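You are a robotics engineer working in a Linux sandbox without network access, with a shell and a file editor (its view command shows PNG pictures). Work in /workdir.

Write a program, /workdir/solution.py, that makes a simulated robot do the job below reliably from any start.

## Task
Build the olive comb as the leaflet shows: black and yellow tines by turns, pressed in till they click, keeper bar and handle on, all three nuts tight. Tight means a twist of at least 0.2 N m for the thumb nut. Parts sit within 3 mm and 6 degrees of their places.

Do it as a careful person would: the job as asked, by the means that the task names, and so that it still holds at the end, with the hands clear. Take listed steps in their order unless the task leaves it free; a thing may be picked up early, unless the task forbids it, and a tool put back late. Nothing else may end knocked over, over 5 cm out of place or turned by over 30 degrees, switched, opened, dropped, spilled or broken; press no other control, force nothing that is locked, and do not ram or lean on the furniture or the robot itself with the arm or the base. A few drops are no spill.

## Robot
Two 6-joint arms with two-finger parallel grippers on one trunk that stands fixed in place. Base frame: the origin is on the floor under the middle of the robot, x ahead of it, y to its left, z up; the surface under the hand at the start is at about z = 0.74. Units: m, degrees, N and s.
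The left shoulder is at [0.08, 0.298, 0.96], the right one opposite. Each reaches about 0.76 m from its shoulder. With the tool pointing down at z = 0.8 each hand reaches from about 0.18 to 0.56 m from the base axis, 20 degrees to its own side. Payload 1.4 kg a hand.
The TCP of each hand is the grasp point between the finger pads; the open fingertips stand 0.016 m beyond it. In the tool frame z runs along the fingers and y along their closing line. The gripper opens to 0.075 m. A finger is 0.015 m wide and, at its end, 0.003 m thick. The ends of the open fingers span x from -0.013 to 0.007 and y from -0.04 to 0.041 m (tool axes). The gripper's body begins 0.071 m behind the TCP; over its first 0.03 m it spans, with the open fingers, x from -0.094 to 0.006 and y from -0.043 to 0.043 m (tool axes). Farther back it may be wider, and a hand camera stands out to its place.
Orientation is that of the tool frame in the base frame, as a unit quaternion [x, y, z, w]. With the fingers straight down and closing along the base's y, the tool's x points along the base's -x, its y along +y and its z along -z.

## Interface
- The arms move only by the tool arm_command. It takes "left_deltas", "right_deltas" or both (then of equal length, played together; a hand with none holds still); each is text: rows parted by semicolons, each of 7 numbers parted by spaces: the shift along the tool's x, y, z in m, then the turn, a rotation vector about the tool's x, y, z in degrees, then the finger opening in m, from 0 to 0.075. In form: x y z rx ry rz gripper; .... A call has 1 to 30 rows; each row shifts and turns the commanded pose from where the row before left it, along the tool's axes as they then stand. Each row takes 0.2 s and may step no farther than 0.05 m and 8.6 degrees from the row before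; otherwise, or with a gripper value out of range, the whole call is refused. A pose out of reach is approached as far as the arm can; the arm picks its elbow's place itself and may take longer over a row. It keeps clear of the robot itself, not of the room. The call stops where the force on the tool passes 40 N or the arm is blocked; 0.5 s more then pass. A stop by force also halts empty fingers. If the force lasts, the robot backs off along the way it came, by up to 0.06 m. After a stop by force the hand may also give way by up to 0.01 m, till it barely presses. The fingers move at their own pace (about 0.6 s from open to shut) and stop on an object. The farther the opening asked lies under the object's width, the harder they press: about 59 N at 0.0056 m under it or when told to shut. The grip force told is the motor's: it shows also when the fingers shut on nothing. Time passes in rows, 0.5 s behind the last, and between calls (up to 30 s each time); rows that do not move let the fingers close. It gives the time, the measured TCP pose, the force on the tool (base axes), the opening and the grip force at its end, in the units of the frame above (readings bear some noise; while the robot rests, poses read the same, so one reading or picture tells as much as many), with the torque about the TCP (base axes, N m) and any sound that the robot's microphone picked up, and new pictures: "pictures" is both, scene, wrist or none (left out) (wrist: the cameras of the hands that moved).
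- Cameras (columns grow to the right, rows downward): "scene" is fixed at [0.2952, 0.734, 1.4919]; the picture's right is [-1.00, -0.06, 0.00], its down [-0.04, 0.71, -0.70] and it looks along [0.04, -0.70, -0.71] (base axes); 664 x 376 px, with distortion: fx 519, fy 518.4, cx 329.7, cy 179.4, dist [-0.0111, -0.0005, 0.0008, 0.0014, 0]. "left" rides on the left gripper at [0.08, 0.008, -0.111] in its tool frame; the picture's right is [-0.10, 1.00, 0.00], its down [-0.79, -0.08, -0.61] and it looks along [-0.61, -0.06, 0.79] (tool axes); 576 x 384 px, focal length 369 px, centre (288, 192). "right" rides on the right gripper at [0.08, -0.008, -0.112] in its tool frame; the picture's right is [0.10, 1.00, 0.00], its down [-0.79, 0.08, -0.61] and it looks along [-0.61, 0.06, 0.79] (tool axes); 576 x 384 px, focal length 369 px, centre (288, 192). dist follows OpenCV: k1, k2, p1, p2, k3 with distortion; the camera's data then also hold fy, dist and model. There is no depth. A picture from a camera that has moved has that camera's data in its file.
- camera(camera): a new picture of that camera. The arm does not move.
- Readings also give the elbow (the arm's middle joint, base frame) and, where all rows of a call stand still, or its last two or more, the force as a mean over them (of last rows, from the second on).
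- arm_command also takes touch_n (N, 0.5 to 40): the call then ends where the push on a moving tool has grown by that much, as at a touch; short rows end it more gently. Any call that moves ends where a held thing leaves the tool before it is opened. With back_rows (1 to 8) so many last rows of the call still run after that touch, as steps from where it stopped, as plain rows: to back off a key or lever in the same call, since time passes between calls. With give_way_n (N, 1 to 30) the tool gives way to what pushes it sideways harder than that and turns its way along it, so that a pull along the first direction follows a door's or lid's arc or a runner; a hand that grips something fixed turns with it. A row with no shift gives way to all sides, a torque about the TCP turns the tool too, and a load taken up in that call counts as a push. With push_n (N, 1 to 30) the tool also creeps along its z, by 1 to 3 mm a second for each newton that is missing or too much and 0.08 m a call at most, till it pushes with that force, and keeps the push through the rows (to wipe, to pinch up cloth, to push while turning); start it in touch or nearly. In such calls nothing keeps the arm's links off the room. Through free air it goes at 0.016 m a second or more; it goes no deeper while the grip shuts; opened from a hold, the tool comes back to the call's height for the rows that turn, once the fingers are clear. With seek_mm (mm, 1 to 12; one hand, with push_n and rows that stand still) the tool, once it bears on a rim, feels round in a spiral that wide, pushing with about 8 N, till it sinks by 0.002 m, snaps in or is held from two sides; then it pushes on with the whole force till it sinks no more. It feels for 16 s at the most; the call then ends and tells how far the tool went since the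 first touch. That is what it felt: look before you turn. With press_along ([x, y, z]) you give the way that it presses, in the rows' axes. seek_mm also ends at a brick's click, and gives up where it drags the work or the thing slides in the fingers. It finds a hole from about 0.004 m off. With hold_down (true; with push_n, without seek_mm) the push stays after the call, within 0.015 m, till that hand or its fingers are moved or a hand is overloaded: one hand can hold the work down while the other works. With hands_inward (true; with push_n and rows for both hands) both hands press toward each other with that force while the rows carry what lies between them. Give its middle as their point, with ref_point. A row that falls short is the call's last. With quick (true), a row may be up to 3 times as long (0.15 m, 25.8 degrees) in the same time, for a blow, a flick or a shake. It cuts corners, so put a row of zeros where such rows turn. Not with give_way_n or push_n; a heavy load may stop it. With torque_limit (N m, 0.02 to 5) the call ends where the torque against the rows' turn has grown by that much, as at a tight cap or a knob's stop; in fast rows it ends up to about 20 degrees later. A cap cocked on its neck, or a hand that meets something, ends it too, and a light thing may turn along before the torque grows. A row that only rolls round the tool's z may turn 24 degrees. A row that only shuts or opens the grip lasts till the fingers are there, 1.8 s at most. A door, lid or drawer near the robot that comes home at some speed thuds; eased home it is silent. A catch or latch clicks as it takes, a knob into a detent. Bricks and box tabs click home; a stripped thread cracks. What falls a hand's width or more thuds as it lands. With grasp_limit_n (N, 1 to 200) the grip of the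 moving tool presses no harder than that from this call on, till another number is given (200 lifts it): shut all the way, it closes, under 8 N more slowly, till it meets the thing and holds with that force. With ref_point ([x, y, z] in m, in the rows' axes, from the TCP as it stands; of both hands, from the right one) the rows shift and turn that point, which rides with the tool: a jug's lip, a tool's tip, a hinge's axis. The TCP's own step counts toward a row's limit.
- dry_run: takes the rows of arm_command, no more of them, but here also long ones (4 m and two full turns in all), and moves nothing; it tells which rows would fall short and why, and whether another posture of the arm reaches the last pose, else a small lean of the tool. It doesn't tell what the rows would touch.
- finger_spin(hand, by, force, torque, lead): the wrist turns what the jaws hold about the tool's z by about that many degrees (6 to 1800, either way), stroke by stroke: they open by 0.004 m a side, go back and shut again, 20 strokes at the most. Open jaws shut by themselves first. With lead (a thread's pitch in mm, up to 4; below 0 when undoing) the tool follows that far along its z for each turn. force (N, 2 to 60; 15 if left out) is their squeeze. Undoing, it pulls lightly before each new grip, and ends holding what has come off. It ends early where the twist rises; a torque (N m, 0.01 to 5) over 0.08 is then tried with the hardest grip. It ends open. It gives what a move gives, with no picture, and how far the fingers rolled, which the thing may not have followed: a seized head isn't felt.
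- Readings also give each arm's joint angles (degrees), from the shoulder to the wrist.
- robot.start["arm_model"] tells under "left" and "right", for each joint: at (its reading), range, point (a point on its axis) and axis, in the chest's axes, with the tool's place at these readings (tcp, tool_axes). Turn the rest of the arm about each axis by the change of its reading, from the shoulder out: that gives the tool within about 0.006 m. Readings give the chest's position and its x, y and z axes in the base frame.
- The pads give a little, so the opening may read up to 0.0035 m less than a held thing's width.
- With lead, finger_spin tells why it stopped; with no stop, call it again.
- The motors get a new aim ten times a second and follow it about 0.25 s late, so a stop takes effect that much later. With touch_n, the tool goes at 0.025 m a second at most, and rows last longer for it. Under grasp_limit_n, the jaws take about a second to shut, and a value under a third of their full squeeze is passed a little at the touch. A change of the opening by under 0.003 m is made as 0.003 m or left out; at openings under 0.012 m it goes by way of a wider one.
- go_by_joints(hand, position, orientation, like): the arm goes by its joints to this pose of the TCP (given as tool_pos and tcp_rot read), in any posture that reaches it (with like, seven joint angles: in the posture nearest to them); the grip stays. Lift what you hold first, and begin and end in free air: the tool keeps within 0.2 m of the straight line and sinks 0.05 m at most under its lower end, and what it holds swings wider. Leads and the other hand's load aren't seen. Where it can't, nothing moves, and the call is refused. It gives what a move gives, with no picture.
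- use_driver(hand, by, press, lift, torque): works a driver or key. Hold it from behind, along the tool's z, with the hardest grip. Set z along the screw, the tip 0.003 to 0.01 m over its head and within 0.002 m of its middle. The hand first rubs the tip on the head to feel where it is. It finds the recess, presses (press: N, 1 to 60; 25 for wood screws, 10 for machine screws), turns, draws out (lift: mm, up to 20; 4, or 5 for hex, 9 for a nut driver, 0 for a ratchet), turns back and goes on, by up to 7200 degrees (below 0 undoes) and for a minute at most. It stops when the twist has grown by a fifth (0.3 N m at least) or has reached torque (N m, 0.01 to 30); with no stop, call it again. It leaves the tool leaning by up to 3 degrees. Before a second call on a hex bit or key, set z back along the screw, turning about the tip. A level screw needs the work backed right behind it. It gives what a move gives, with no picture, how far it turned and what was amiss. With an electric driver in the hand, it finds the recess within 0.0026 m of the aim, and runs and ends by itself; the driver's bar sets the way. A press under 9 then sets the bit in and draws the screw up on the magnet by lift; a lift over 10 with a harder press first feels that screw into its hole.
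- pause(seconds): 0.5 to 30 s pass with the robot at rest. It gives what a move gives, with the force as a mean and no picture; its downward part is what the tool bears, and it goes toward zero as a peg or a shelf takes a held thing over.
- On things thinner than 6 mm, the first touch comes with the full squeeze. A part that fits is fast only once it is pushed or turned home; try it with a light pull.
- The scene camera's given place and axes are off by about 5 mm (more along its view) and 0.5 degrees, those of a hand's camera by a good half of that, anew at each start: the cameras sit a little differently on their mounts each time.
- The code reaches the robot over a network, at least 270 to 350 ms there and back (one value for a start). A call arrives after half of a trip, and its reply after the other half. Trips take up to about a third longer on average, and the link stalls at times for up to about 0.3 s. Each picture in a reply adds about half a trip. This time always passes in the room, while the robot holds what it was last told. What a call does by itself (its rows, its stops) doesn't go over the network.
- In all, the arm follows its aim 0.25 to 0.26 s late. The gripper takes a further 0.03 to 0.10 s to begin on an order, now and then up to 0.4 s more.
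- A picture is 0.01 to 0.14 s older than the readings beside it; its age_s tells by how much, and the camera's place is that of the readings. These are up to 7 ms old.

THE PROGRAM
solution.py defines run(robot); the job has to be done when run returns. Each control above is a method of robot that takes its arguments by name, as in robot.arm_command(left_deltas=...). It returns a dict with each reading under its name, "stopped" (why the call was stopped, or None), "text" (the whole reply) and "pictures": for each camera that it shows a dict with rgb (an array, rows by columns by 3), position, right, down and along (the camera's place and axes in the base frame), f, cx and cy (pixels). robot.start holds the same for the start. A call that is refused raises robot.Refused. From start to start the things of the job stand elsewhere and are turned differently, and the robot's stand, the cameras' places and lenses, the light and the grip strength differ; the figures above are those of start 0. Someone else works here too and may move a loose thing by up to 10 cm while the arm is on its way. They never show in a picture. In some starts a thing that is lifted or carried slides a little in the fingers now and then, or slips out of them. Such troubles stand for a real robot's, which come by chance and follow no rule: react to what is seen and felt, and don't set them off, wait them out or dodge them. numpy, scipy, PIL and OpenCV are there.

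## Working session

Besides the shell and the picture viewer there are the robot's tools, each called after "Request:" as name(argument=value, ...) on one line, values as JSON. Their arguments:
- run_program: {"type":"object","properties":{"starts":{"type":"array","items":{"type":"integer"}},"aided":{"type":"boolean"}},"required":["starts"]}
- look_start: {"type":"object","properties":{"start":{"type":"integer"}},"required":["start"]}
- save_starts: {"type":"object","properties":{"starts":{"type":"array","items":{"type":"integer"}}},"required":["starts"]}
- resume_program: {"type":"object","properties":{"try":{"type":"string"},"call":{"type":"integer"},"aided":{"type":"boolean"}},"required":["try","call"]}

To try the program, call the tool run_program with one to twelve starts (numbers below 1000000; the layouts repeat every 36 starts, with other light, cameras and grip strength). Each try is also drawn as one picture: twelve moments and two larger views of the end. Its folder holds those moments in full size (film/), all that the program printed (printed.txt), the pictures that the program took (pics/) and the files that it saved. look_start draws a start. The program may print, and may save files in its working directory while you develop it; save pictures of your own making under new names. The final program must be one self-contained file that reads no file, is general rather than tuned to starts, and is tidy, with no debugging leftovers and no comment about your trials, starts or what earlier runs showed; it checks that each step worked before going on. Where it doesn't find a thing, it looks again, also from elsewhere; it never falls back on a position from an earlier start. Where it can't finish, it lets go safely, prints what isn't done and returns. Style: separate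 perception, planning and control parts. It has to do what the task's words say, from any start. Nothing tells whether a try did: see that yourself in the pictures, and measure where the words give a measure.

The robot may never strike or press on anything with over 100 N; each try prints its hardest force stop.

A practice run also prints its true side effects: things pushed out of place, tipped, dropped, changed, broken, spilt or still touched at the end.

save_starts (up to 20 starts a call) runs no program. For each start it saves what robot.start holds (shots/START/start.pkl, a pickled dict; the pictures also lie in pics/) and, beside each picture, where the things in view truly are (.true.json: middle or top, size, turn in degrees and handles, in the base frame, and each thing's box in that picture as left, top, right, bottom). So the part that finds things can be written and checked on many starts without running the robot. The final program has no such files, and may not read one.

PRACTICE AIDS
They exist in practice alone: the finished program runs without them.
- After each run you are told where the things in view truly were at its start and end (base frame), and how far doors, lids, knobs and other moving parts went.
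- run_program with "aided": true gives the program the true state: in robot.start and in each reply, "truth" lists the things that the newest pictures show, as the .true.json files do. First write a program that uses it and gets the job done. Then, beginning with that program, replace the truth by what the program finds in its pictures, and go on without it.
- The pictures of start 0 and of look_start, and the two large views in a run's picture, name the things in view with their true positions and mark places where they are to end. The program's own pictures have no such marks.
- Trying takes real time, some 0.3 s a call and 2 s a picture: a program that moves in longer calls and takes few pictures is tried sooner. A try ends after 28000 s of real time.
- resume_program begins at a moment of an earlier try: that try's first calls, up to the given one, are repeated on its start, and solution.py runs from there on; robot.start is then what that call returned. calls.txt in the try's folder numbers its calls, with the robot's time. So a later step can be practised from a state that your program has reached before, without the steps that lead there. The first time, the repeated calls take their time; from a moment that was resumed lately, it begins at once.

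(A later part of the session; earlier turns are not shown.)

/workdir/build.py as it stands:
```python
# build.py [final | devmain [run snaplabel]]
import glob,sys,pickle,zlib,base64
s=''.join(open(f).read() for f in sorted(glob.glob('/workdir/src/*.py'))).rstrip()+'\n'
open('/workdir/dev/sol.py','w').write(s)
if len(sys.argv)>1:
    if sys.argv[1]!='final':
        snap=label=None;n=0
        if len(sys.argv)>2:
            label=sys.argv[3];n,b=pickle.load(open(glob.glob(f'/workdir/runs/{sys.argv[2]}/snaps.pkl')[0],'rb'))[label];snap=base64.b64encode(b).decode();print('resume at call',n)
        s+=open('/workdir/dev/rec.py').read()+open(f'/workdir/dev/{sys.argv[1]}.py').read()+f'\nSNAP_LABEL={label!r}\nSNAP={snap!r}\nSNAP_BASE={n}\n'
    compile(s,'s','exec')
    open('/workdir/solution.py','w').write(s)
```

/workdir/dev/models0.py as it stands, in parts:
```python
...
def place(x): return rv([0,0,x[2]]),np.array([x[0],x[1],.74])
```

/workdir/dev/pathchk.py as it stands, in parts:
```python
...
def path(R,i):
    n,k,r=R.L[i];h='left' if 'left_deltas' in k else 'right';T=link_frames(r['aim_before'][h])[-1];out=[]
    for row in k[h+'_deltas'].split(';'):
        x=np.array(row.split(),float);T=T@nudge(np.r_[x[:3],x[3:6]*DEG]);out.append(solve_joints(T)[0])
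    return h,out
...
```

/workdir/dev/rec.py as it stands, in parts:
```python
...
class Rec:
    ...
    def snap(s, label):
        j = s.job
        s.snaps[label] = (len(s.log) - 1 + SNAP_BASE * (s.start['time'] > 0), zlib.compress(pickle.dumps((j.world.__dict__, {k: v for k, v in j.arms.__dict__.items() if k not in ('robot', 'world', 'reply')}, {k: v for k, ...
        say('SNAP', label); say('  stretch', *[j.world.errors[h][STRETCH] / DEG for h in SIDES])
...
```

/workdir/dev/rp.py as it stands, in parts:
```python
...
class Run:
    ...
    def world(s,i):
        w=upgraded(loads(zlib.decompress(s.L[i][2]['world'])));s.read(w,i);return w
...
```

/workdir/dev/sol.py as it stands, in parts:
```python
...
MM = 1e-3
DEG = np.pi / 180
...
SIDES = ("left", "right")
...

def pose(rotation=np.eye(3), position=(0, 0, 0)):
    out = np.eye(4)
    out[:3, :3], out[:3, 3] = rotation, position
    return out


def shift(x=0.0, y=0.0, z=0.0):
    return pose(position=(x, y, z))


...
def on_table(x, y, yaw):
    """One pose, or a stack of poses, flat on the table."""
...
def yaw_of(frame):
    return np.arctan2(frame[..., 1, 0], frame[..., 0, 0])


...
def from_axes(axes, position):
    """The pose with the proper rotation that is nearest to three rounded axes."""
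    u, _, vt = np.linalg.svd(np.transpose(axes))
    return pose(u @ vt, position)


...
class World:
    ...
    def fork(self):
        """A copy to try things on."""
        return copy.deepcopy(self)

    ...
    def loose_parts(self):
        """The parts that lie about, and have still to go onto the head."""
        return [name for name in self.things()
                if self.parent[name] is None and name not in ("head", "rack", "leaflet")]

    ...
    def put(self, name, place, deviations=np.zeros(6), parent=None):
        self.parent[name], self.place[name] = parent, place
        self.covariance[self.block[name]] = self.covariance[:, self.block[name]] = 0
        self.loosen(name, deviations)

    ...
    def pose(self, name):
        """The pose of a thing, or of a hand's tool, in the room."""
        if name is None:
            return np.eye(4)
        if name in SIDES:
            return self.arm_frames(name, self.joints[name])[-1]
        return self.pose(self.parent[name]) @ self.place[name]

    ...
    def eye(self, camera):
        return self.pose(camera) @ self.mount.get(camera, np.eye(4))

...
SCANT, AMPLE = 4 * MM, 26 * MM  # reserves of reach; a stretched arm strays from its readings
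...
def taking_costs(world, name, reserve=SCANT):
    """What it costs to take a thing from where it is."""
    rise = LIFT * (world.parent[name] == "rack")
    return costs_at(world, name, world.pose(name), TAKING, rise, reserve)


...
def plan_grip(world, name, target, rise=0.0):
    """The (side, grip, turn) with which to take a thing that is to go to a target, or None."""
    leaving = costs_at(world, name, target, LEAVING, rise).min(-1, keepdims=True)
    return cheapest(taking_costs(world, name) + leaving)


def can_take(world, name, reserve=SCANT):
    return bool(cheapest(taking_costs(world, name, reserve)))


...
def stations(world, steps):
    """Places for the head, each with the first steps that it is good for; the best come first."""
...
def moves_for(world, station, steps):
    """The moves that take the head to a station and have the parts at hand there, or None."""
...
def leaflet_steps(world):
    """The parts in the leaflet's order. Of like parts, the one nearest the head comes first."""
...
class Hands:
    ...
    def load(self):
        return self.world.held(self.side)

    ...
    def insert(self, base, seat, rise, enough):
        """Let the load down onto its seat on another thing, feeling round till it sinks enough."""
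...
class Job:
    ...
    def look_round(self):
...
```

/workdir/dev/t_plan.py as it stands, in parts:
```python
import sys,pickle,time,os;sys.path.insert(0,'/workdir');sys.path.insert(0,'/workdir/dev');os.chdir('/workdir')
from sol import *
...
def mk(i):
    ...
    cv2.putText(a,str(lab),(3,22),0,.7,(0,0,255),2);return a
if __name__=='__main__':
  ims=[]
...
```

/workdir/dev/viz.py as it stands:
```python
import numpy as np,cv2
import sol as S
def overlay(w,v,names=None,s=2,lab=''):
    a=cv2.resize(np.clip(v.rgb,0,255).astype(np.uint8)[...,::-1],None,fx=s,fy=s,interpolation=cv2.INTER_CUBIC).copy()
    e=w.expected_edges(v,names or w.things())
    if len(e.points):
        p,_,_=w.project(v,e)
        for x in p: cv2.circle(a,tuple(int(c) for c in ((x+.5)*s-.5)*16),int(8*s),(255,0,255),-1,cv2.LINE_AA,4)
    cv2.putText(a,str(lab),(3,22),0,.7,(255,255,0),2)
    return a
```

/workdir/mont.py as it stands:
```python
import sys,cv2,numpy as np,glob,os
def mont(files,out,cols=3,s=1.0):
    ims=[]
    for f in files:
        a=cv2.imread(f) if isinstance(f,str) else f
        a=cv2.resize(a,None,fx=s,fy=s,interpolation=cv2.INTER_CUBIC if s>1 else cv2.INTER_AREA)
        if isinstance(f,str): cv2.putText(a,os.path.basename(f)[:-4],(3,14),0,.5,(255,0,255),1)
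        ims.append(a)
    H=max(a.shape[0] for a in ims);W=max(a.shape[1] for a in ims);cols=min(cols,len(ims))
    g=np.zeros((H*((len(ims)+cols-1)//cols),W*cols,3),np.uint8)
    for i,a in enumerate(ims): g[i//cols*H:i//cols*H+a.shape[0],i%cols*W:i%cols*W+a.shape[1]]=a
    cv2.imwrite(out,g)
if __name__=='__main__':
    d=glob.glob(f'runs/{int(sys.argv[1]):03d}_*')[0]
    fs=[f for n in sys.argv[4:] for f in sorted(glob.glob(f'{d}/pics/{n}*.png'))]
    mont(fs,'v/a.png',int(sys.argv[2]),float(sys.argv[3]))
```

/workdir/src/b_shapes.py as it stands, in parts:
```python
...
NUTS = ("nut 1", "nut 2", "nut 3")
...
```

View /workdir/v/a.png

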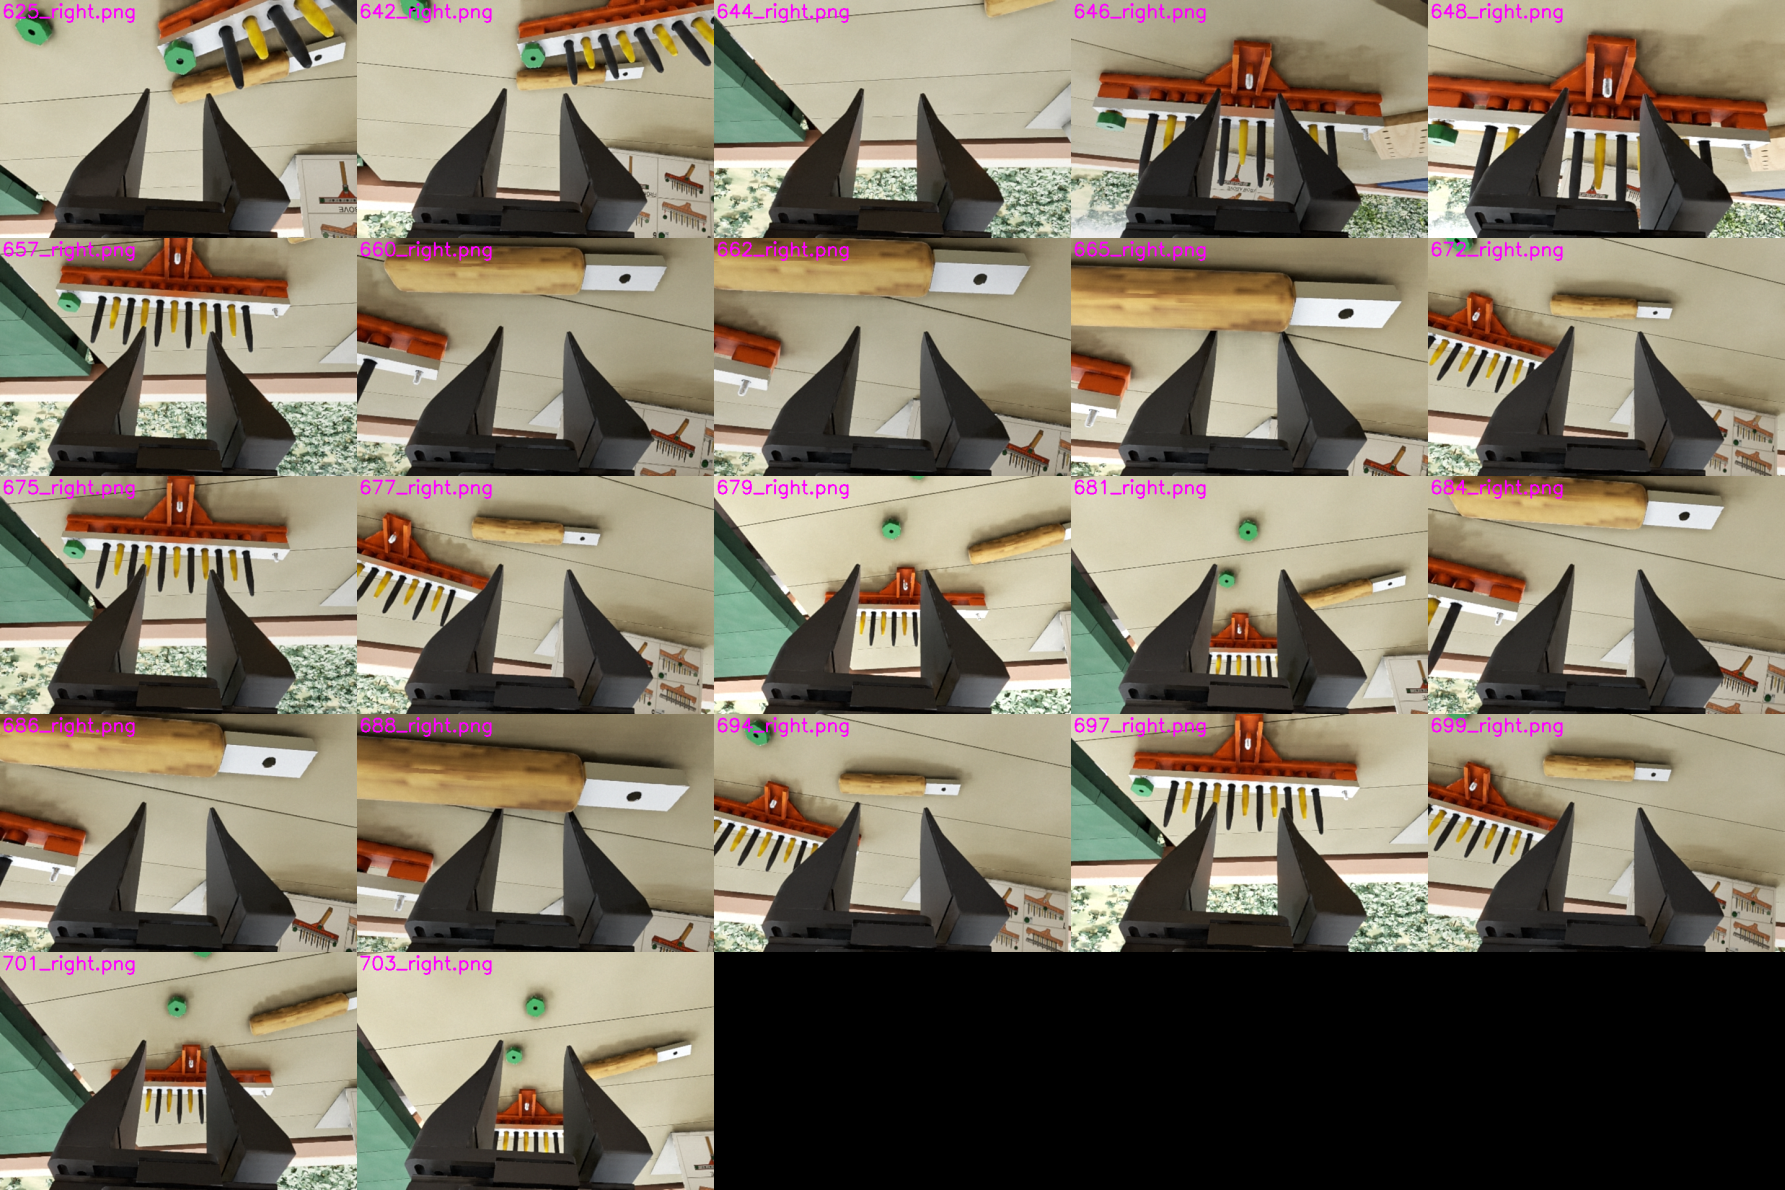

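```bash
cd /workdir && export OMP_NUM_THREADS=1 && cat > dev/t_5058.py <<'EOF'
import sys; sys.path.insert(0,'/workdir/dev')
from t_plan import *
import json
def state():
    w=mk(22);steps=leaflet_steps(w)
    w.put('head',on_table(0.636,-0.425,-100*DEG)@shift(y=.035));w.put('handle',on_table(0.537,-0.226,10*DEG))
    for s in steps[:13]: w.put(s.name,s.seat,parent='head')
    j=json.load(open('runs/054_start5058/pics/703_right.json'));eye=from_axes([j[k] for k in('right','down','along')],j['position']);ps=[]
    for u,v in (((535-357)/.62,(1007-952)/.62),((514-357)/.62,(1054-952)/.62)):
        d=eye[:3,:3]@[(u-j['cx'])/j['f'],(v-j['cy'])/j['f'],1];ps.append(eye[:3,3]+d*(0.75-eye[2,3])/d[2])
    off=np.array([.417,-.377,.75])-ps[0]
    w.put(steps[13].name,on_table(*(ps[0]+off)[:2],0));w.put(steps[15].name,on_table(*(ps[1]+off)[:2],0))
    return w,steps[13:]
if __name__=='__main__':
    w,steps=state();print(w.table,[(n,w.pose(n)[:2,3],can_take(w,n),can_take(w,n,AMPLE)) for n in ['head',*w.loose_parts()]])
    print(np.argwhere(np.isfinite(taking_costs(w,'head'))).tolist())
    t=time.time()
    for st,served in stations(w,steps):
        m=moves_for(w.fork(),st,served);print(len(served),st[:2,3],round(yaw_of(st)/DEG),m and [(n,p[:2,3]) for n,p in m],plan_grip(w,'head',st),'%.0f'%(time.time()-t))
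EOF
python dev/t_5058.py
```

```text
(array([ 0.32, -0.54]), array([0.92, 0.54])) [('head', array([ 0.67, -0.43]), True, True), ('handle', array([ 0.54, -0.23]), True, True), ('nut 2', array([ 0.49, -0.43]), True, True), ('nut 3', array([ 0.42, -0.38]), True, True)]
[[1, 3, 0], [1, 4, 0], [1, 5, 0], [1, 6, 0]]
3 [0.46 0.1 ] -70 [('nut 3', array([ 0.35, -0.04])), ('head', array([0.46, 0.1 ]))] (np.int64(1), np.int64(4), np.int64(0)) 11
3 [0.46 0.12] -70 [('nut 3', array([ 0.35, -0.04])), ('head', array([0.46, 0.12]))] (np.int64(1), np.int64(4), np.int64(0)) 12
3 [ 0.52 -0.  ] -60 [('head', array([ 0.52, -0.  ]))] (np.int64(1), np.int64(4), np.int64(0)) 14
3 [0.5  0.02] -60 [('head', array([0.5 , 0.02]))] (np.int64(1), np.int64(4), np.int64(0)) 15
3 [0.52 0.02] -60 [('nut 3', array([ 0.35, -0.04])), ('head', array([0.52, 0.02]))] (np.int64(1), np.int64(4), np.int64(0)) 17
3 [ 0.52 -0.04] -50 [('head', array([ 0.52, -0.04]))] (np.int64(1), np.int64(4), np.int64(0)) 18
1 [ 0.44 -0.  ] -100 [('nut 3', array([0.35, 0.13])), ('head', array([ 0.44, -0.  ]))] (np.int64(1), np.int64(4), np.int64(0)) 23
1 [ 0.42 -0.  ] -110 [('nut 3', array([0.35, 0.13])), ('head', array([ 0.42, -0.  ]))] (np.int64(1), np.int64(4), np.int64(0)) 24
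1 [ 0.44 -0.08] -90 [('head', array([ 0.44, -0.08]))] (np.int64(1), np.int64(4), np.int64(0)) 24
1 [ 0.46 -0.02] -90 [('nut 3', array([0.35, 0.08])), ('head', array([ 0.46, -0.02]))] (np.int64(1), np.int64(4), np.int64(0)) 25
1 [ 0.44 -0.02] -80 [('head', array([ 0.44, -0.02]))] (np.int64(1), np.int64(4), np.int64(0)) 26
1 [ 0.42 -0.22] -60 [('head', array([ 0.42, -0.22]))] (np.int64(1), np.int64(4), np.int64(0)) 26
3 [0.46 0.1 ] -70 [('nut 3', array([ 0.35, -0.04])), ('head', array([0.46, 0.1 ]))] (np.int64(1), np.int64(4), np.int64(0)) 34
3 [0.46 0.12] -70 [('nut 3', array([ 0.35, -0.04])), ('head', array([0.46, 0.12]))] (np.int64(1), np.int64(4), np.int64(0)) 36
3 [ 0.52 -0.  ] -60 [('head', array([ 0.52, -0.  ]))] (np.int64(1), np.int64(4), np.int64(0)) 37
3 [0.5  0.02] -60 [('head', array([0.5 , 0.02]))] (np.int64(1), np.int64(4), np.int64(0)) 38
3 [0.46 0.1 ] -60 [('nut 3', array([ 0.35, -0.04])), ('head', array([0.46, 0.1 ]))] (np.int64(1), np.int64(4), np.int64(0)) 39
3 [0.44 0.16] -50 [('nut 3', array([ 0.35, -0.04])), ('head', array([0.44, 0.16]))] (np.int64(1), np.int64(4), np.int64(0)) 40
1 [ 0.44 -0.  ] -100 [('nut 3', array([0.35, 0.13])), ('head', array([ 0.44, -0.  ]))] (np.int64(1), np.int64(4), np.int64(0)) 46
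1 [ 0.42 -0.  ] -110 [('nut 3', array([0.35, 0.13])), ('head', array([ 0.42, -0.  ]))] (np.int64(1), np.int64(4), np.int64(0)) 47
1 [ 0.42 -0.02] -110 [('nut 3', array([0.35, 0.13])), ('head', array([ 0.42, -0.02]))] (np.int64(1), np.int64(4), np.int64(0)) 48
1 [0.42 0.02] -90 [('nut 3', array([ 0.35, -0.19])), ('head', array([0.42, 0.02]))] (np.int64(1), np.int64(4), np.int64(0)) 49
1 [ 0.44 -0.02] -90 [('nut 3', array([0.35, 0.08])), ('head', array([ 0.44, -0.02]))] (np.int64(1), np.int64(4), np.int64(0)) 50
1 [0.4  0.02] -100 [('nut 3', array([0.35, 0.23])), ('head', array([0.4 , 0.02]))] (np.int64(1), np.int64(3), np.int64(0)) 50
```

```bash
cd /workdir && export OMP_NUM_THREADS=1 && cat > dev/x13.py <<'EOF'
def main(job, rec, label):
    job.look_round(); rec.snap('surveyed'); print(job.world.table, job.world.place.get('leaflet'))
EOF
python build.py x13; cat dev/x4.py; cat runs/054_start5058/pics/703_right.json
```

```text
def main(job, rec, label):
    w, a = job.world, job.arms
    if not label:
        job.look_round(); listed_last(job, rec); rec.snap('surveyed')
    try:
        while job.steps:
            rec.snap(job.steps[0].name)
            job.persist(job.steps[0]); job.steps.pop(0)
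        print('done')
    except Trouble as t: print('GAVE UP', t); say('GAVE UP', t)
    job.withdraw()
{"position": [0.2988, -0.354, 1.081], "right": [0.185, 0.9826, 0.0191], "down": [0.8178, -0.1647, 0.5514], "along": [0.545, -0.0864, -0.834], "f": 368.6, "cx": 288.0, "cy": 192.0, "age_s": 0.041}
```

Request:
run_program(starts=[5058], aided=true)

```text
start 5058: the program ran to its end; ended at 92 s after 37 calls; force stops 0; side effects: none; picture: runs/055_start5058/film.png
truly, at the start (base frame, m): comb head middle [0.68, 0.13, 0.767], turned 95.0 degrees; keeper bar middle [0.423, -0.311, 0.746], turned 92.0 degrees; comb handle middle [0.605, -0.188, 0.753], turned 3.0 degrees; long tine middle [0.567, 0.23, 0.794], turned -124.0 degrees; long tine middle [0.547, 0.2, 0.794], turned -124.0 degrees; long tine middle [0.528, 0.17, 0.794], turned -124.0 degrees; long tine middle [0.508, 0.14, 0.794], turned -124.0 degrees; long tine middle [0.488, 0.11, 0.794], turned -124.0 degrees; long tine middle [0.468, 0.08, 0.794], turned -124.0 degrees; short tine middle [0.517, 0.241, 0.783], turned -124.0 degrees; short tine middle [0.498, 0.211, 0.783], turned -124.0 degrees; short tine middle [0.478, 0.181, 0.783], turned -124.0 degrees; short tine middle [0.458, 0.151, 0.783], turned -124.0 degrees; short tine middle [0.438, 0.121, 0.783], turned -124.0 degrees; thumb nut middle [0.532, -0.193, 0.748], turned -74.0 degrees; thumb nut middle [0.714, -0.31, 0.748], turned -15.0 degrees
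truly, at the end (base frame, m): comb head middle [0.68, 0.13, 0.767], turned 95.0 degrees; keeper bar middle [0.423, -0.311, 0.746], turned 92.0 degrees; comb handle middle [0.605, -0.188, 0.753], turned 3.0 degrees; long tine middle [0.567, 0.23, 0.794], turned -124.0 degrees; long tine middle [0.547, 0.2, 0.794], turned -124.0 degrees; long tine middle [0.528, 0.17, 0.794], turned -124.0 degrees; long tine middle [0.508, 0.14, 0.794], turned -124.0 degrees; long tine middle [0.488, 0.11, 0.794], turned -124.0 degrees; long tine middle [0.468, 0.08, 0.794], turned -124.0 degrees; short tine middle [0.517, 0.241, 0.783], turned -124.0 degrees; short tine middle [0.498, 0.211, 0.783], turned -124.0 degrees; short tine middle [0.478, 0.181, 0.783], turned -124.0 degrees; short tine middle [0.458, 0.151, 0.783], turned -124.0 degrees; short tine middle [0.438, 0.121, 0.783], turned -124.0 degrees; thumb nut middle [0.532, -0.193, 0.748], turned -74.0 degrees; thumb nut middle [0.714, -0.31, 0.748], turned -15.0 degrees
(array([ 0.4 , -0.58]), array([1. , 0.4])) [[-0.14  0.99  0.    0.88]
 [-0.99 -0.14  0.    0.07]
 [ 0.    0.    1.    0.74]
 [ 0.    0.    0.    1.  ]]
```

```bash
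cd /workdir && export OMP_NUM_THREADS=1 && sed -i "s/w=mk(22);steps/import rp;w=rp.snap('055_start5058','surveyed')[0];steps/" dev/t_5058.py && python dev/t_5058.py; python - <<'EOF'
import sys; sys.path.insert(0,'/workdir/dev')
from rp import *
w=snap('055_start5058','surveyed')[0]
for n in ('head','bar','handle','rack',*NUTS): print(n,w.pose(n)[:3,3]/MM)
for h in SIDES: print(w.errors[h][:3]/MM,w.errors[h][3:18]/DEG)
EOF
```

```text
(array([ 0.4 , -0.58]), array([1. , 0.4])) [('head', array([ 0.67, -0.43]), True, True), ('handle', array([ 0.54, -0.23]), True, True), ('nut 1', array([ 0.49, -0.43]), True, True), ('nut 3', array([ 0.42, -0.38]), True, True)]
[[1, 3, 0], [1, 4, 0], [1, 5, 0], [1, 6, 0]]
3 [ 0.52 -0.22] -50 [('handle', array([ 0.47, -0.51])), ('head', array([ 0.52, -0.22]))] (np.int64(1), np.int64(4), np.int64(0)) 10
3 [ 0.54 -0.2 ] -50 [('handle', array([ 0.47, -0.33])), ('head', array([ 0.54, -0.2 ]))] (np.int64(1), np.int64(4), np.int64(0)) 12
3 [ 0.54 -0.16] -60 [('handle', array([ 0.47, -0.31])), ('head', array([ 0.54, -0.16]))] (np.int64(1), np.int64(4), np.int64(0)) 15
3 [ 0.52 -0.18] -50 [('handle', array([ 0.47, -0.33])), ('head', array([ 0.52, -0.18]))] (np.int64(1), np.int64(4), np.int64(0)) 17
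3 [ 0.54 -0.1 ] -40 [('handle', array([ 0.5 , -0.28])), ('head', array([ 0.54, -0.1 ]))] (np.int64(1), np.int64(6), np.int64(0)) 20
3 [ 0.56 -0.1 ] -40 [('handle', array([ 0.5 , -0.28])), ('head', array([ 0.56, -0.1 ]))] None 23
1 [ 0.48 -0.22] -80 [('head', array([ 0.48, -0.22]))] (np.int64(1), np.int64(4), np.int64(0)) 29
1 [ 0.48 -0.2 ] -80 [('head', array([ 0.48, -0.2 ]))] (np.int64(1), np.int64(4), np.int64(0)) 30
3 [ 0.52 -0.22] -50 [('handle', array([ 0.47, -0.51])), ('head', array([ 0.52, -0.22]))] (np.int64(1), np.int64(4), np.int64(0)) 40
3 [ 0.54 -0.2 ] -50 [('handle', array([ 0.47, -0.33])), ('head', array([ 0.54, -0.2 ]))] (np.int64(1), np.int64(4), np.int64(0)) 42
3 [ 0.54 -0.14] -40 [('handle', array([ 0.5 , -0.31])), ('head', array([ 0.54, -0.14]))] (np.int64(1), np.int64(4), np.int64(0)) 45
3 [ 0.56 -0.16] -50 [('handle', array([ 0.5 , -0.31])), ('head', array([ 0.56, -0.16]))] None 47
3 [ 0.56 -0.14] -60 [('handle', array([ 0.47, -0.28])), ('head', array([ 0.56, -0.14]))] (np.int64(1), np.int64(5), np.int64(0)) 50
3 [ 0.54 -0.1 ] -30 [('handle', array([ 0.5 , -0.28])), ('head', array([ 0.54, -0.1 ]))] None 52
1 [ 0.48 -0.22] -80 [('head', array([ 0.48, -0.22]))] (np.int64(1), np.int64(4), np.int64(0)) 58
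1 [ 0.48 -0.2 ] -80 [('head', array([ 0.48, -0.2 ]))] (np.int64(1), np.int64(4), np.int64(0)) 59
1 [ 0.62 -0.06] -70 [('nut 3', array([ 0.42, -0.11])), ('head', array([ 0.62, -0.06]))] (np.int64(1), np.int64(4), np.int64(0)) 60
head [649.79 124.38 740.  ]
bar [ 425.51 -313.87  740.01]
handle [ 609.06 -190.46  739.99]
rack [499.26 165.81 740.  ]
nut 1 [ 501.79 -428.81  740.  ]
nut 2 [ 534.8  -196.23  740.  ]
nut 3 [ 724.46 -312.92  740.  ]
[12.63 -4.11  1.9 ] [ 0.58  0.03 -0.04 -0.13  0.22  0.13  2.65  1.51  0.35  0.    0.    0.    0.    0.    0.  ]
[-13.91  -1.28  -1.33] [-0.2  -0.71  0.09  0.23 -0.21  0.   -3.67 -0.82  2.21  0.    0.    0.    0.    0.    0.  ]
```

```bash
cd /workdir && python build.py final && md5sum solution.py final_v11.py && wc -l solution.py src/*.py && ls runs | tail -20
```

```text
0c85715aba093041b51d677fdef6882f  solution.py
0c85715aba093041b51d677fdef6882f  final_v11.py
  2678 solution.py
   201 src/a_geometry.py
   305 src/b_shapes.py
   700 src/c_perception.py
   171 src/d_planning.py
   466 src/e_grips.py
   234 src/f_control.py
   601 src/g_job.py
  5356 total
053_start1119
053_start1123
053_start1128
053_start1133
053_start1140
053_start1145
053_start1150
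054_start5040
054_start5043
054_start5046
054_start5049
054_start5052
054_start5055
054_start5058
054_start5061
054_start5064
054_start5067
054_start5070
054_start5073
055_start5058
```

```bash
cd /workdir && cat src/e_grips.py
```

```text
# =============================================================================================
# Planning: grips
# =============================================================================================

TAKING, LEAVING = 16 * MM, 9 * MM       # how much wider than a thing the fingers open


@dataclass(frozen=True, eq=False)
class Step:
    """A part and its seat in the head's frame."""
    name: str
    seat: np.ndarray
    rise: float         # how far above the seat it begins to engage
    enough: float       # nearer to the seat than this, it has found its way


class Grips:
    """The ways to hold a thing: tool poses in its frame, for each grip and each turn about its z
    that leaves the thing alike."""

    def __init__(self, shape, turns, grips):
        grips = [(tool, width, *rest) for tool, width, *rest in grips
                 if room(hand_shape(round((width + LEAVING) / MM)), tool, shape.cloud) > 2 * MM]
        self.turns = np.array([turn(z=2 * np.pi * i / turns) for i in range(turns)])
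        tools, self.widths, self.costs, self.for_fitting = map(np.array, zip(*grips))
        self.tools = self.turns @ tools[:, None]


def grips_at(points, width, depth, headings, leans, best_lean=0, cost=0.0, for_fitting=True):
    """Grips whose pads meet the thing beside a point, `depth` beyond the TCP (mm, degrees).

    Those that lean much serve only to fetch a thing from afar, and not to fit it.
    """
    return [(shift(*np.array(point) * MM) @ leaning(heading * DEG, lean * DEG)
             @ shift(z=-depth * MM), width * MM, cost + ((lean - best_lean) / 40)**2,
             for_fitting and lean - best_lean < 25)
            for point, heading, lean in grid(points, headings, leans)]


def tine_grips(height):
    """Grips for a tine that stands, and for one that has fallen."""
    fallen = [(0, 0, 32)]
    return (grips_at([(0, 0, height)], 9.4, 3, [0], (6, 14, 22, 30, 38, 46), 22)
            + grips_at(fallen, 9.4, 14.5, [0], (56, 125, 138), 90, 2)
            + grips_at(fallen, 9.4, 12.5, [0], (70, 90, 110), 90, 2)
            + grips_at(fallen, 9.4, 14.5, [0], (-42, -55), -60, 3)
            + grips_at(fallen, 9.4, 12.5, [0], (-70, -90), -90, 2))


LEANS = (-10, 0, 10, 20, 30, 40, 48)
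BLOCKS = [(143, 0, 21), (-143, 0, 21)]
GRIPS = {name: Grips(SHAPES[name], turns, grips) for name, turns, grips in [
    ("head", 1, grips_at([(0, -73, 10)], 32, 10.5, (90, -90), LEANS)
     + grips_at([(0, -80, 12.5)], 32, 13, [90], [53], cost=1)
     + grips_at(BLOCKS, 25, 10.5, (0, 180), LEANS, cost=6)
     + grips_at(BLOCKS, 31, 10.5, (90, -90), LEANS, cost=2)
     + grips_at([(0, 0, 18.5)], 18.2, 11.5, (0, 180), (-10, 0, 10, 20, 30))),
    ("bar", 2, grips_at([(0, 0, 6.5)], 24, 11.5, [0], (-6, 0, 6, 12))
     + grips_at([(0, 0, 6.5)], 24, 14, [0], (24, 36, 46))
     + grips_at([(-60, 0, 6.5), (60, 0, 6.5)], 24, 11.5, [0], (-10, 0, 10), 0, 4, False)
     + grips_at([(-120, 0, 6.5), (120, 0, 6.5)], 24, 11.5, [0], (-10, 0, 10), 0, 8, False)),
    ("handle", 1, grips_at([(0, 22, 13)], 26, 7, [90], (-10, 0, 10))
     + grips_at([(0, 22, 13)], 26, 7, [-90], (10, 20, 30), 15)
     + grips_at([(0, 22, 13), (0, -5, 13)], 26, 7, (90, -90), (-30, -20, *LEANS), 0, 0, False)
     + [(inverse(ON_EDGE) @ tool, *rest) for tool, *rest
        in grips_at([(0, 62, 13)], 12, 12, (90, -90), (-20, 0, 18, 34), 0, 0, False)]),
    *[(name, 24, grips_at([(0, 0, 11.5)], 27, 9.5, [0], LEANS, 10)
       + grips_at([(0, 0, 12.5)], 27, 13, [0], [53], 10)) for name in NUTS],
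    *[(name, 24, tine_grips(40 if colour == YELLOW else 56)) for name, colour in TINES.items()]]}
GRIPS["post"] = Grips(SHAPES[NUTS[0]], 12,     # the fingertips are just over the bar, at a stud
                      grips_at([(4, 0, 9)], 27, 16, [0], (15, 32, 46, 58), 45))


def crowding(name, place, points, wider):
    """What the nearness of points and table costs each way to hold a thing: [grip, turn]."""
    grips = GRIPS[name]
    points = points[length(points - place[:3, 3]) < 0.35]
    clear = np.zeros(grips.tools.shape[:2])
    for grip, tools in enumerate(place @ grips.tools):
        hand = hand_shape(round(grips.widths[grip] / MM), round(wider / MM))
        over_table = apply(tools, hand.corners)[..., 2].min(1) > TABLE_Z
        needlessly_canted = (abs(tools[:, 2, 1]) > 0.3) & (name in (*NUTS, *TINES))
        for index in np.flatnonzero(over_table & ~needlessly_canted):
            clear[grip, index] = room(hand, tools[index], points)
    return np.where(clear > 2 * MM, 3 * ramp(clear, 10 * MM, 0)**2, np.inf)


def hold_costs(world, name, places, crowded, reserve, rise=0.0):
    """What it costs to hold a thing at these places and above them: [place, side, grip, turn]."""
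    grips = GRIPS[name]
    costs = np.full((len(places), len(SIDES), *crowded.shape), np.inf, np.float32)
    free = np.isfinite(crowded) & (grips.for_fitting[:, None] | (rise == 0))
    tools = places[:, None] @ grips.tools[free]
    own = (crowded + grips.costs[:, None] / 2)[free]
    for index, side in enumerate(SIDES):
        costs[:, index, free] = own + np.max([effort(world, side, shift(z=z) @ tools, reserve)
                                              for z in {0.0, rise}], 0)
    return costs


def costs_at(world, name, place, wider, rise=0.0, reserve=SCANT):
    """What it costs to hold a thing at one place among the other things: [side, grip, turn]."""
    crowded = crowding(name, place, obstacles(moved(world, name, place), [name]), wider)
    return hold_costs(world, name, place[None], crowded, reserve, rise)[0]


def taking_costs(world, name, reserve=SCANT):
    """What it costs to take a thing from where it is."""
    rise = LIFT * (world.parent[name] == "rack")
    return costs_at(world, name, world.pose(name), TAKING, rise, reserve)


def cheapest(costs):
    """The index of the least cost, or None if all are infinite."""
    return np.unravel_index(costs.argmin(), costs.shape) if np.isfinite(costs).any() else None


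def plan_grip(world, name, target, rise=0.0):
    """The (side, grip, turn) with which to take a thing that is to go to a target, or None."""
    leaving = costs_at(world, name, target, LEAVING, rise).min(-1, keepdims=True)
    return cheapest(taking_costs(world, name) + leaving)


def can_take(world, name, reserve=SCANT):
    return bool(cheapest(taking_costs(world, name, reserve)))


STROKES = {8: 0.0, 6: 0.7, 4: 2.0}      # a stroke's length in turns of a nut's grips, and its cost
TURNING_HAND = np.array([point for point in grid(*[range(-120, 121, 15)] * 2, range(15, 240, 15))
                         if np.hypot(*point[:2]) <= min(30 + point[2], 120)]) * MM


def stroke_costs(world, nuts, holding, posts, reserve):
    """From the costs of holding a nut at these places, those of turning it clockwise while the
    other hand is at its post: [place, side, grip, turn, stroke].

    Short of its end, a stroke has to pass a hold with the fingertips over the part under the nut.
    """
    tools = GRIPS[NUTS[0]].tools
    apart = np.stack([wrist_room(world, {side: nuts[:, None, None] @ tools,
                                         OTHER[side]: posts[:, index, None, None]})
                      for index, side in enumerate(SIDES)], 1)
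    holding = (holding + 25 * (1 + tools[..., 2, 2])    # a leaning hand feels less
               + np.where(apart > 8 * MM + reserve / 2, 4 * ramp(apart, 50 * MM, 0)**2, np.inf))
    crosswise = np.where(abs(tools[..., 0, 1]) > 0.7, 0, np.inf)
    return np.stack([cost + np.max([np.roll(holding, i, -1) for i in range(count + 1)], 0)
                     + np.min([np.roll(crosswise, i, -1) for i in range(count - 1)], 0)
                     for count, cost in STROKES.items()], -1)


def best_posts(world, seat, places, reserve, without=()):
    """How the other hand best holds an end of the head at these places, while a nut is turned on
    a seat: costs and tool poses, [place, side that turns]. Each hand keeps to its own side."""
    head, costs, tools = world.pose("head"), [], []
    without = {*without, *(name for name in NUTS if world.parent[name] == "head")}
    points = np.vstack([obstacles(world, without), apply(head @ seat, TURNING_HAND)])
    for stud in BAR_STUDS:
        end = shift(stud.x, stud.y, stud.seat)
        leftward = places[:, 1, :3] @ unit((end - seat)[:3, 3] * [1, 1, 0])
        crowded = crowding("post", head @ end, points, TAKING)
        costs.append(np.where(np.outer(leftward, [1, -1])[..., None, None] > 0.35,
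                              hold_costs(world, "post", places @ end, crowded, reserve), np.inf))
        tools.append(end @ GRIPS["post"].tools)
    tools = np.reshape(tools, (-1, 4, 4))
    costs = np.stack(costs, 2).reshape(len(places), len(SIDES), len(tools))[:, ::-1]
    return costs.min(-1), places[:, None] @ tools[costs.argmin(-1)]


def turning_costs(world, step, posts):
    """What it costs to turn a nut with the head where it is: [side, grip, turn, stroke]."""
    nut = world.pose("head") @ step.seat
    holding = costs_at(world, step.name, nut, LEAVING)
    return stroke_costs(world, nut[None], holding[None], posts[None], SCANT)[0]


def plan_post(world, step):
    """The side that is to turn a nut, and the other hand's post; or None."""
    (costs,), (posts,) = best_posts(world, step.seat, world.pose("head")[None], SCANT)
    choice = cheapest(costs + turning_costs(world, step, posts).min((1, 2, 3)))
    return choice and (SIDES[choice[0]], posts[choice])


def plan_stroke(world, step, side, post):
    """The first hold and the angle of a stroke that turns a nut, or None."""
    choice = cheapest(turning_costs(world, step, np.array([post, post]))[SIDES.index(side)])
    return choice and (GRIPS[step.name].tools[choice[:2]], list(STROKES)[choice[2]] * 15 * DEG)


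# =============================================================================================
# Planning: places on the table
# =============================================================================================

FINGER_ROOM = 25 * MM
SETTING_DOWN = 7 * MM           # by which the head may miss its place


def moved(world, name, place, parent=None):
    """The world as it will be with a thing in another place."""
    then = world.fork()
    then.put(name, place, parent=parent)
    return then


def foreseen(world, station, steps):
    """The world as it will be with the head at a station and these steps done."""
    then = moved(world, "head", station)
    for step in steps:
        then.put(step.name, step.seat, parent="head")
    return then


def footprint(name, place=np.eye(4)):
    return thinned(apply(place, SHAPES[name].cloud) * [1, 1, 0], 12 * MM)


def outline(world, name):
    """The footprint of a thing with all that is on it, in its frame."""
    return np.vstack([footprint(part, world.relative(part, name))
                      for part in world.family(name) if part in (name, "handle")])


def gaps(world, names, places, points):
    """How far, seen from above, points keep from these things at each of their places."""
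    under = [footprint(name, world.pose(name)) for name in names if name in world.place]
    tree = cKDTree(np.vstack(under + [np.zeros((1, 3))])[:, :2])
    return tree.query(apply(places, points)[..., :2], distance_upper_bound=0.08)[0].min(-1)


def overhang(world, places, points):
    """How far points reach beyond what is known to be table, at each of their places."""
    spots = apply(places, points)[..., :2]
    return np.maximum(world.table[0] - spots, spots - world.table[1]).max((-1, -2))


def laid_down(world, name):
    """How a thing is to be laid down. The table lets no hand turn a handle all the way back."""
    return TOPPLING if has_rolled(world, name) else LYING[name]


def table_places(world, name, spacing, yaws):
    """Places all over the table at which a thing would be well supported."""
    xs, ys = (np.arange(low, high, spacing) for low, high in zip(*world.table))
    places = on_table(*np.transpose(grid(xs, ys, yaws))) @ laid_down(world, name)
    return places[overhang(world, places, 0.9 * footprint(name)) < 0]


def station_costs(world, places, steps, reserve):
    """The places at which the head could stand for these steps, and what each of them costs."""
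    here = world.pose("head")
    later = foreseen(world, here, steps)

    def elsewhere():
        return (places != here).any((1, 2))

    costs = (4.0 * elsewhere() + 3 * length(places[:, :2, 3] - here[:2, 3])
             + 0.5 * abs(wrap(yaw_of(places) - yaw_of(here))))
    points = outline(later, "head")
    if later.parent["handle"] == "head":        # without its nut, it tips over the table's edge
        beyond = overhang(world, places, HANDLE_SEAT[None, :3, 3])
        costs += np.where(beyond < 15 * MM, 12 * ramp(beyond, -15 * MM, 15 * MM), np.inf)
    for name, least, enough in (("rack", 12 * MM, 40 * MM), ("leaflet", 20 * MM, 70 * MM)):
        gap = gaps(world, [name], places, points)
        costs += np.where(gap > least, 2 * ramp(gap, enough, least), np.inf)
    places, costs = places[np.isfinite(costs)], costs[np.isfinite(costs)]
    costs += 3 * ramp(overhang(world, places, np.zeros((1, 3))), -70 * MM, -15 * MM)**2
    for name in world.loose_parts():
        in_the_way = gaps(world, [name], places, points) < FINGER_ROOM
        costs[in_the_way] += 1.5 if can_take(world, name) else np.inf

    def reserves():
        return reserve + SETTING_DOWN * elsewhere()[:, None]

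    def off_head(then):
        return set(SHAPES) - set(then.family("head"))

    def holding(name, seat, then, rise):
        crowded = crowding(name, here @ seat, obstacles(then, off_head(then) | {name}), LEAVING)
        return hold_costs(world, name, places @ seat, crowded, reserves(), rise)

    def steadying(seat):
        return best_posts(later, seat, places, reserves(), off_head(later))

    for seat in (step.seat for step in steps if step.name in NUTS):
        costs += steadying(seat)[0].min(1) / 4
    for index in sorted(range(len(steps)), key=lambda i: GRIPS[steps[i].name].tools.size):
        step = steps[index]
        best = np.argsort(costs)[:min(np.isfinite(costs).sum(),
                                      2000000 // GRIPS[step.name].tools.size)]
        places, costs = places[best], costs[best]
        then = foreseen(world, here, steps[:index])
        held = holding(step.name, step.seat, then, step.rise)
        if step.name in NUTS:
            post_costs, posts = steadying(step.seat)
            held = (stroke_costs(world, places @ step.seat, held, posts, reserve).min(-1)
                    + post_costs[..., None, None] / 4)
        if world.parent[step.name] == "rack":
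            held = (held + taking_costs(world, step.name, reserve).min(-1, keepdims=True)) / 3
        costs = costs + held.min((1, 2, 3))
    moving = (holding("head", np.eye(4), world, 0.0) + taking_costs(world, "head")).min((1, 2, 3))
    costs = costs + elsewhere() * np.minimum(moving / 2, 6)
    return places[np.isfinite(costs)], costs[np.isfinite(costs)]


def stations(world, steps):
    """Places for the head, each with the first steps that it is good for; the best come first."""
    places = np.concatenate([world.pose("head")[None],
                             table_places(world, "head", 20 * MM, np.arange(0, 360, 10) * DEG)])
    breaks = [i for i, step in enumerate(steps) if step.name in ("bar", "handle") and i > 0]
    counts = sorted({len(steps), *breaks}, reverse=True)
    for reserve, count in dict.fromkeys(grid((AMPLE, SCANT), counts) + grid((AMPLE, SCANT), [1])):
        good, costs = station_costs(world, places, steps[:count], reserve)
        for index in np.argsort(costs)[[i for i in (0, 1, 3, 8, 20, 50) if i < len(costs)]]:
            yield good[index], steps[:count]


def halts(world, then, name, onward):
    """Free places to which a thing can go now, and from which it can go on later.

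    `then` is the later world, and `onward` what each side and grip will cost at the far end.
    """
    yaws = [0] if name in NUTS else np.arange(0, 360, 20) * DEG
    places = table_places(world, name, 25 * MM, yaws)
    others = set(SHAPES) - set(world.family(name))
    points = SHAPES[name].cloud[::5] if name in TINES else outline(world, name)
    gap = np.min([gaps(state, others, places, points) for state in (world, then)], 0)
    places, gap = places[gap > FINGER_ROOM], gap[gap > FINGER_ROOM]
    alone = crowding(name, on_table(0, 0, 0) @ laid_down(world, name), np.zeros((1, 3)), TAKING)
    there = hold_costs(world, name, places, alone, AMPLE).min(-1)
    taken = taking_costs(world, name).min(-1)
    costs = ((there + taken).min((1, 2)) + (there + onward).min((1, 2))
             + 2 * ramp(gap, 80 * MM, 0) + length(places[:, :3, 3] - world.pose(name)[:3, 3]))
    for _ in range(12):
        if not np.isfinite(costs).any():
            break
        place = places[costs.argmin()]
        costs[length(places[:, :3, 3] - place[:3, 3]) < 40 * MM] += 1
        later = costs_at(then, name, place, TAKING).min(-1) + onward
        if cheapest(later) and plan_grip(world, name, place):
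            yield place


def touches(name, way):
    """The ways to slide a thing: where to touch, from under its middle, the hold and the opening.

    The fingertips go behind it. A nut may lie too far off for that, but is light enough to go
    along under the flat of a finger. A hand on its side can lean more, and so it reaches farther.
    """
    if name in NUTS:
        return [(shift(z=SHAPES[name].corners[:, 2].max()),
                 leaning(0, 76 * DEG) @ turn(z=roll * np.pi / 2)
                 @ shift(2 * MM, roll * (OPEN / 2 + 4 * MM), -8 * MM), OPEN) for roll in (1, -1)]
    return [(shift(*(-way * behind * MM), 7 * MM),
             leaning(0, lean * DEG) @ turn(z=roll * np.pi / 2) @ shift(z=-16 * MM),
             0 if roll else 40 * MM)
            for lean, roll in grid((0, 20, -20), [0]) + grid((30, 40, 48), (1, -1))
            for behind in (26, 36, 48, 60, 72)]


def plan_slide(world, name, reserve=SCANT):
    """The side, hold, opening and shift that slide a thing to where it can be gripped, or None."""
    place, others = world.pose(name), set(SHAPES) - {name}
    side, around = nearer_side(place[:3, 3]), obstacles(world, [name])
    way = unit(np.array([0.45, ARM_BASE[side][1, 3]]) - place[:2, 3])
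    far = next((far for far in np.arange(20, 150, 25) * MM
                if can_take(moved(world, name, shift(*(way * far)) @ place), name, reserve)), None)
    if far is None:
        return None
    slide = shift(*(way * (far + 20 * MM)))
    passed = between(place, slide @ place, np.linspace(0.3, 1, 6))
    if gaps(world, others, passed, footprint(name)).min() < 8 * MM:
        return None
    for aside, (touch, hold, opening) in grid((0, 12, -12, 25, -25), touches(name, way)):
        tool = shift(*place[:3, 3]) @ touch @ turn(z=bearing(side, place[:3, 3]) + aside * DEG) @ hold
        tools, hand = between(tool, slide @ tool, (0, 0.5, 1)), hand_shape(round(opening / MM))
        if (in_reach(world, side, tools, reserve).all()
                and all(room(hand, tool, around) > 8 * MM for tool in tools)
                and (name in NUTS or room(hand, tool, obstacles(world, others)) > 5 * MM)):
            return side, inverse(place) @ tool, opening, slide
    return None


def plan_clearing(world, name):
    """The (thing, place) move that lets a hand get at a thing behind it, or None."""
    def gets_at(then):
        return can_take(then, name) or plan_slide(then, name)

    for other in [*world.loose_parts(), "head"]:
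        if other != name and gets_at(moved(world, other, np.eye(4))):
            for place in halts(world, world, other, 0.0):
                if gets_at(moved(world, other, place)):
                    return other, place
    return None


def plan_arrangement(world, steps):
    """The (thing, place) moves that bring the first steps within reach, and how many of them."""
    for station, served in stations(world, steps):
        moves = moves_for(world.fork(), station, served)
        if moves is not None:
            return moves, len(served)
    raise Trouble(f"the {steps[0].name} cannot be brought to its place")


def fitting_costs(world, step):
    """What it costs each side and grip to fit a part; with an ample reserve, if any of them can."""
    seat = world.pose("head") @ step.seat
    for reserve in (AMPLE, SCANT):
        costs = costs_at(world, step.name, seat, LEAVING, step.rise, reserve)
        if cheapest(costs) and step.name not in TINES:      # a tine cannot change hands
            break
    return costs.min(-1)


def moves_for(world, station, steps):
    """The moves that take the head to a station and have the parts at hand there, or None."""
    moves, names = [], [step.name for step in steps]
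    for name in dict.fromkeys([names[0], *world.loose_parts()]):
        index = names.index(name) if name in names else len(names)
        then, onward = foreseen(world, station, steps[:index]), 0.0
        if name in names:
            onward = fitting_costs(then, steps[index])
            if not cheapest(onward) or (name in NUTS and not plan_post(then, steps[index])):
                return None
        if world.parent[name] == "head":
            continue
        clear = gaps(then, then.family("head"), world.pose(name), SHAPES[name].cloud) > 15 * MM
        at_hand = {reserve: clear and (name not in names or cheapest(
            taking_costs(then, name, reserve).min(-1) + onward)) for reserve in (SCANT, AMPLE)}
        if at_hand[SCANT if name in TINES else AMPLE]:
            continue
        halt = next(halts(world, then, name, onward), None)
        if halt is not None:
            moves.append((name, halt))
            world.put(name, halt)
        elif not at_hand[SCANT]:
            return None
    if (station == world.pose("head")).all():
        return moves
    if not plan_grip(world, "head", station):
        onward = costs_at(world, "head", station, LEAVING).min(-1)
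        moves.append(("head", next(halts(world, world, "head", onward), None)))
        if moves[-1][1] is None:
            return None
    return moves + [("head", station)]


def leaflet_steps(world):
    """The parts in the leaflet's order. Of like parts, the one nearest the head comes first."""
    def nearest_first(names):
        return sorted(names, key=lambda name: length(world.relative(name, "head")[:3, 3]))

    def onto(name, stud):
        seat = shift(stud.x, stud.y, stud.seat) @ turn(z=stud.heading)
        return Step(name, seat, stud.top - stud.seat, 10 * MM)

    tines = [Step(name, shift(x, 0, SOCKET_TOP), TINE_PEG, 6.5 * MM)
             for colour, sockets in ((YELLOW, SOCKET_X[1::2]), (BLACK, SOCKET_X[::2]))
             for name, x in zip(nearest_first(t for t in TINES if TINES[t] == colour), sockets)]
    first, second, last = nearest_first(NUTS)
    return [*tines,
            Step("bar", BAR_SEAT, SOCKET_TOP + TINE_HEIGHT[BLACK] - BAR_SEAT[2, 3], 9 * MM),
            onto(first, BAR_STUDS[0]), onto(second, BAR_STUDS[1]),
            Step("handle", HANDLE_SEAT, HANDLE_STUD.top - 7 * MM, 5.5 * MM),
            onto(last, HANDLE_STUD)]
```

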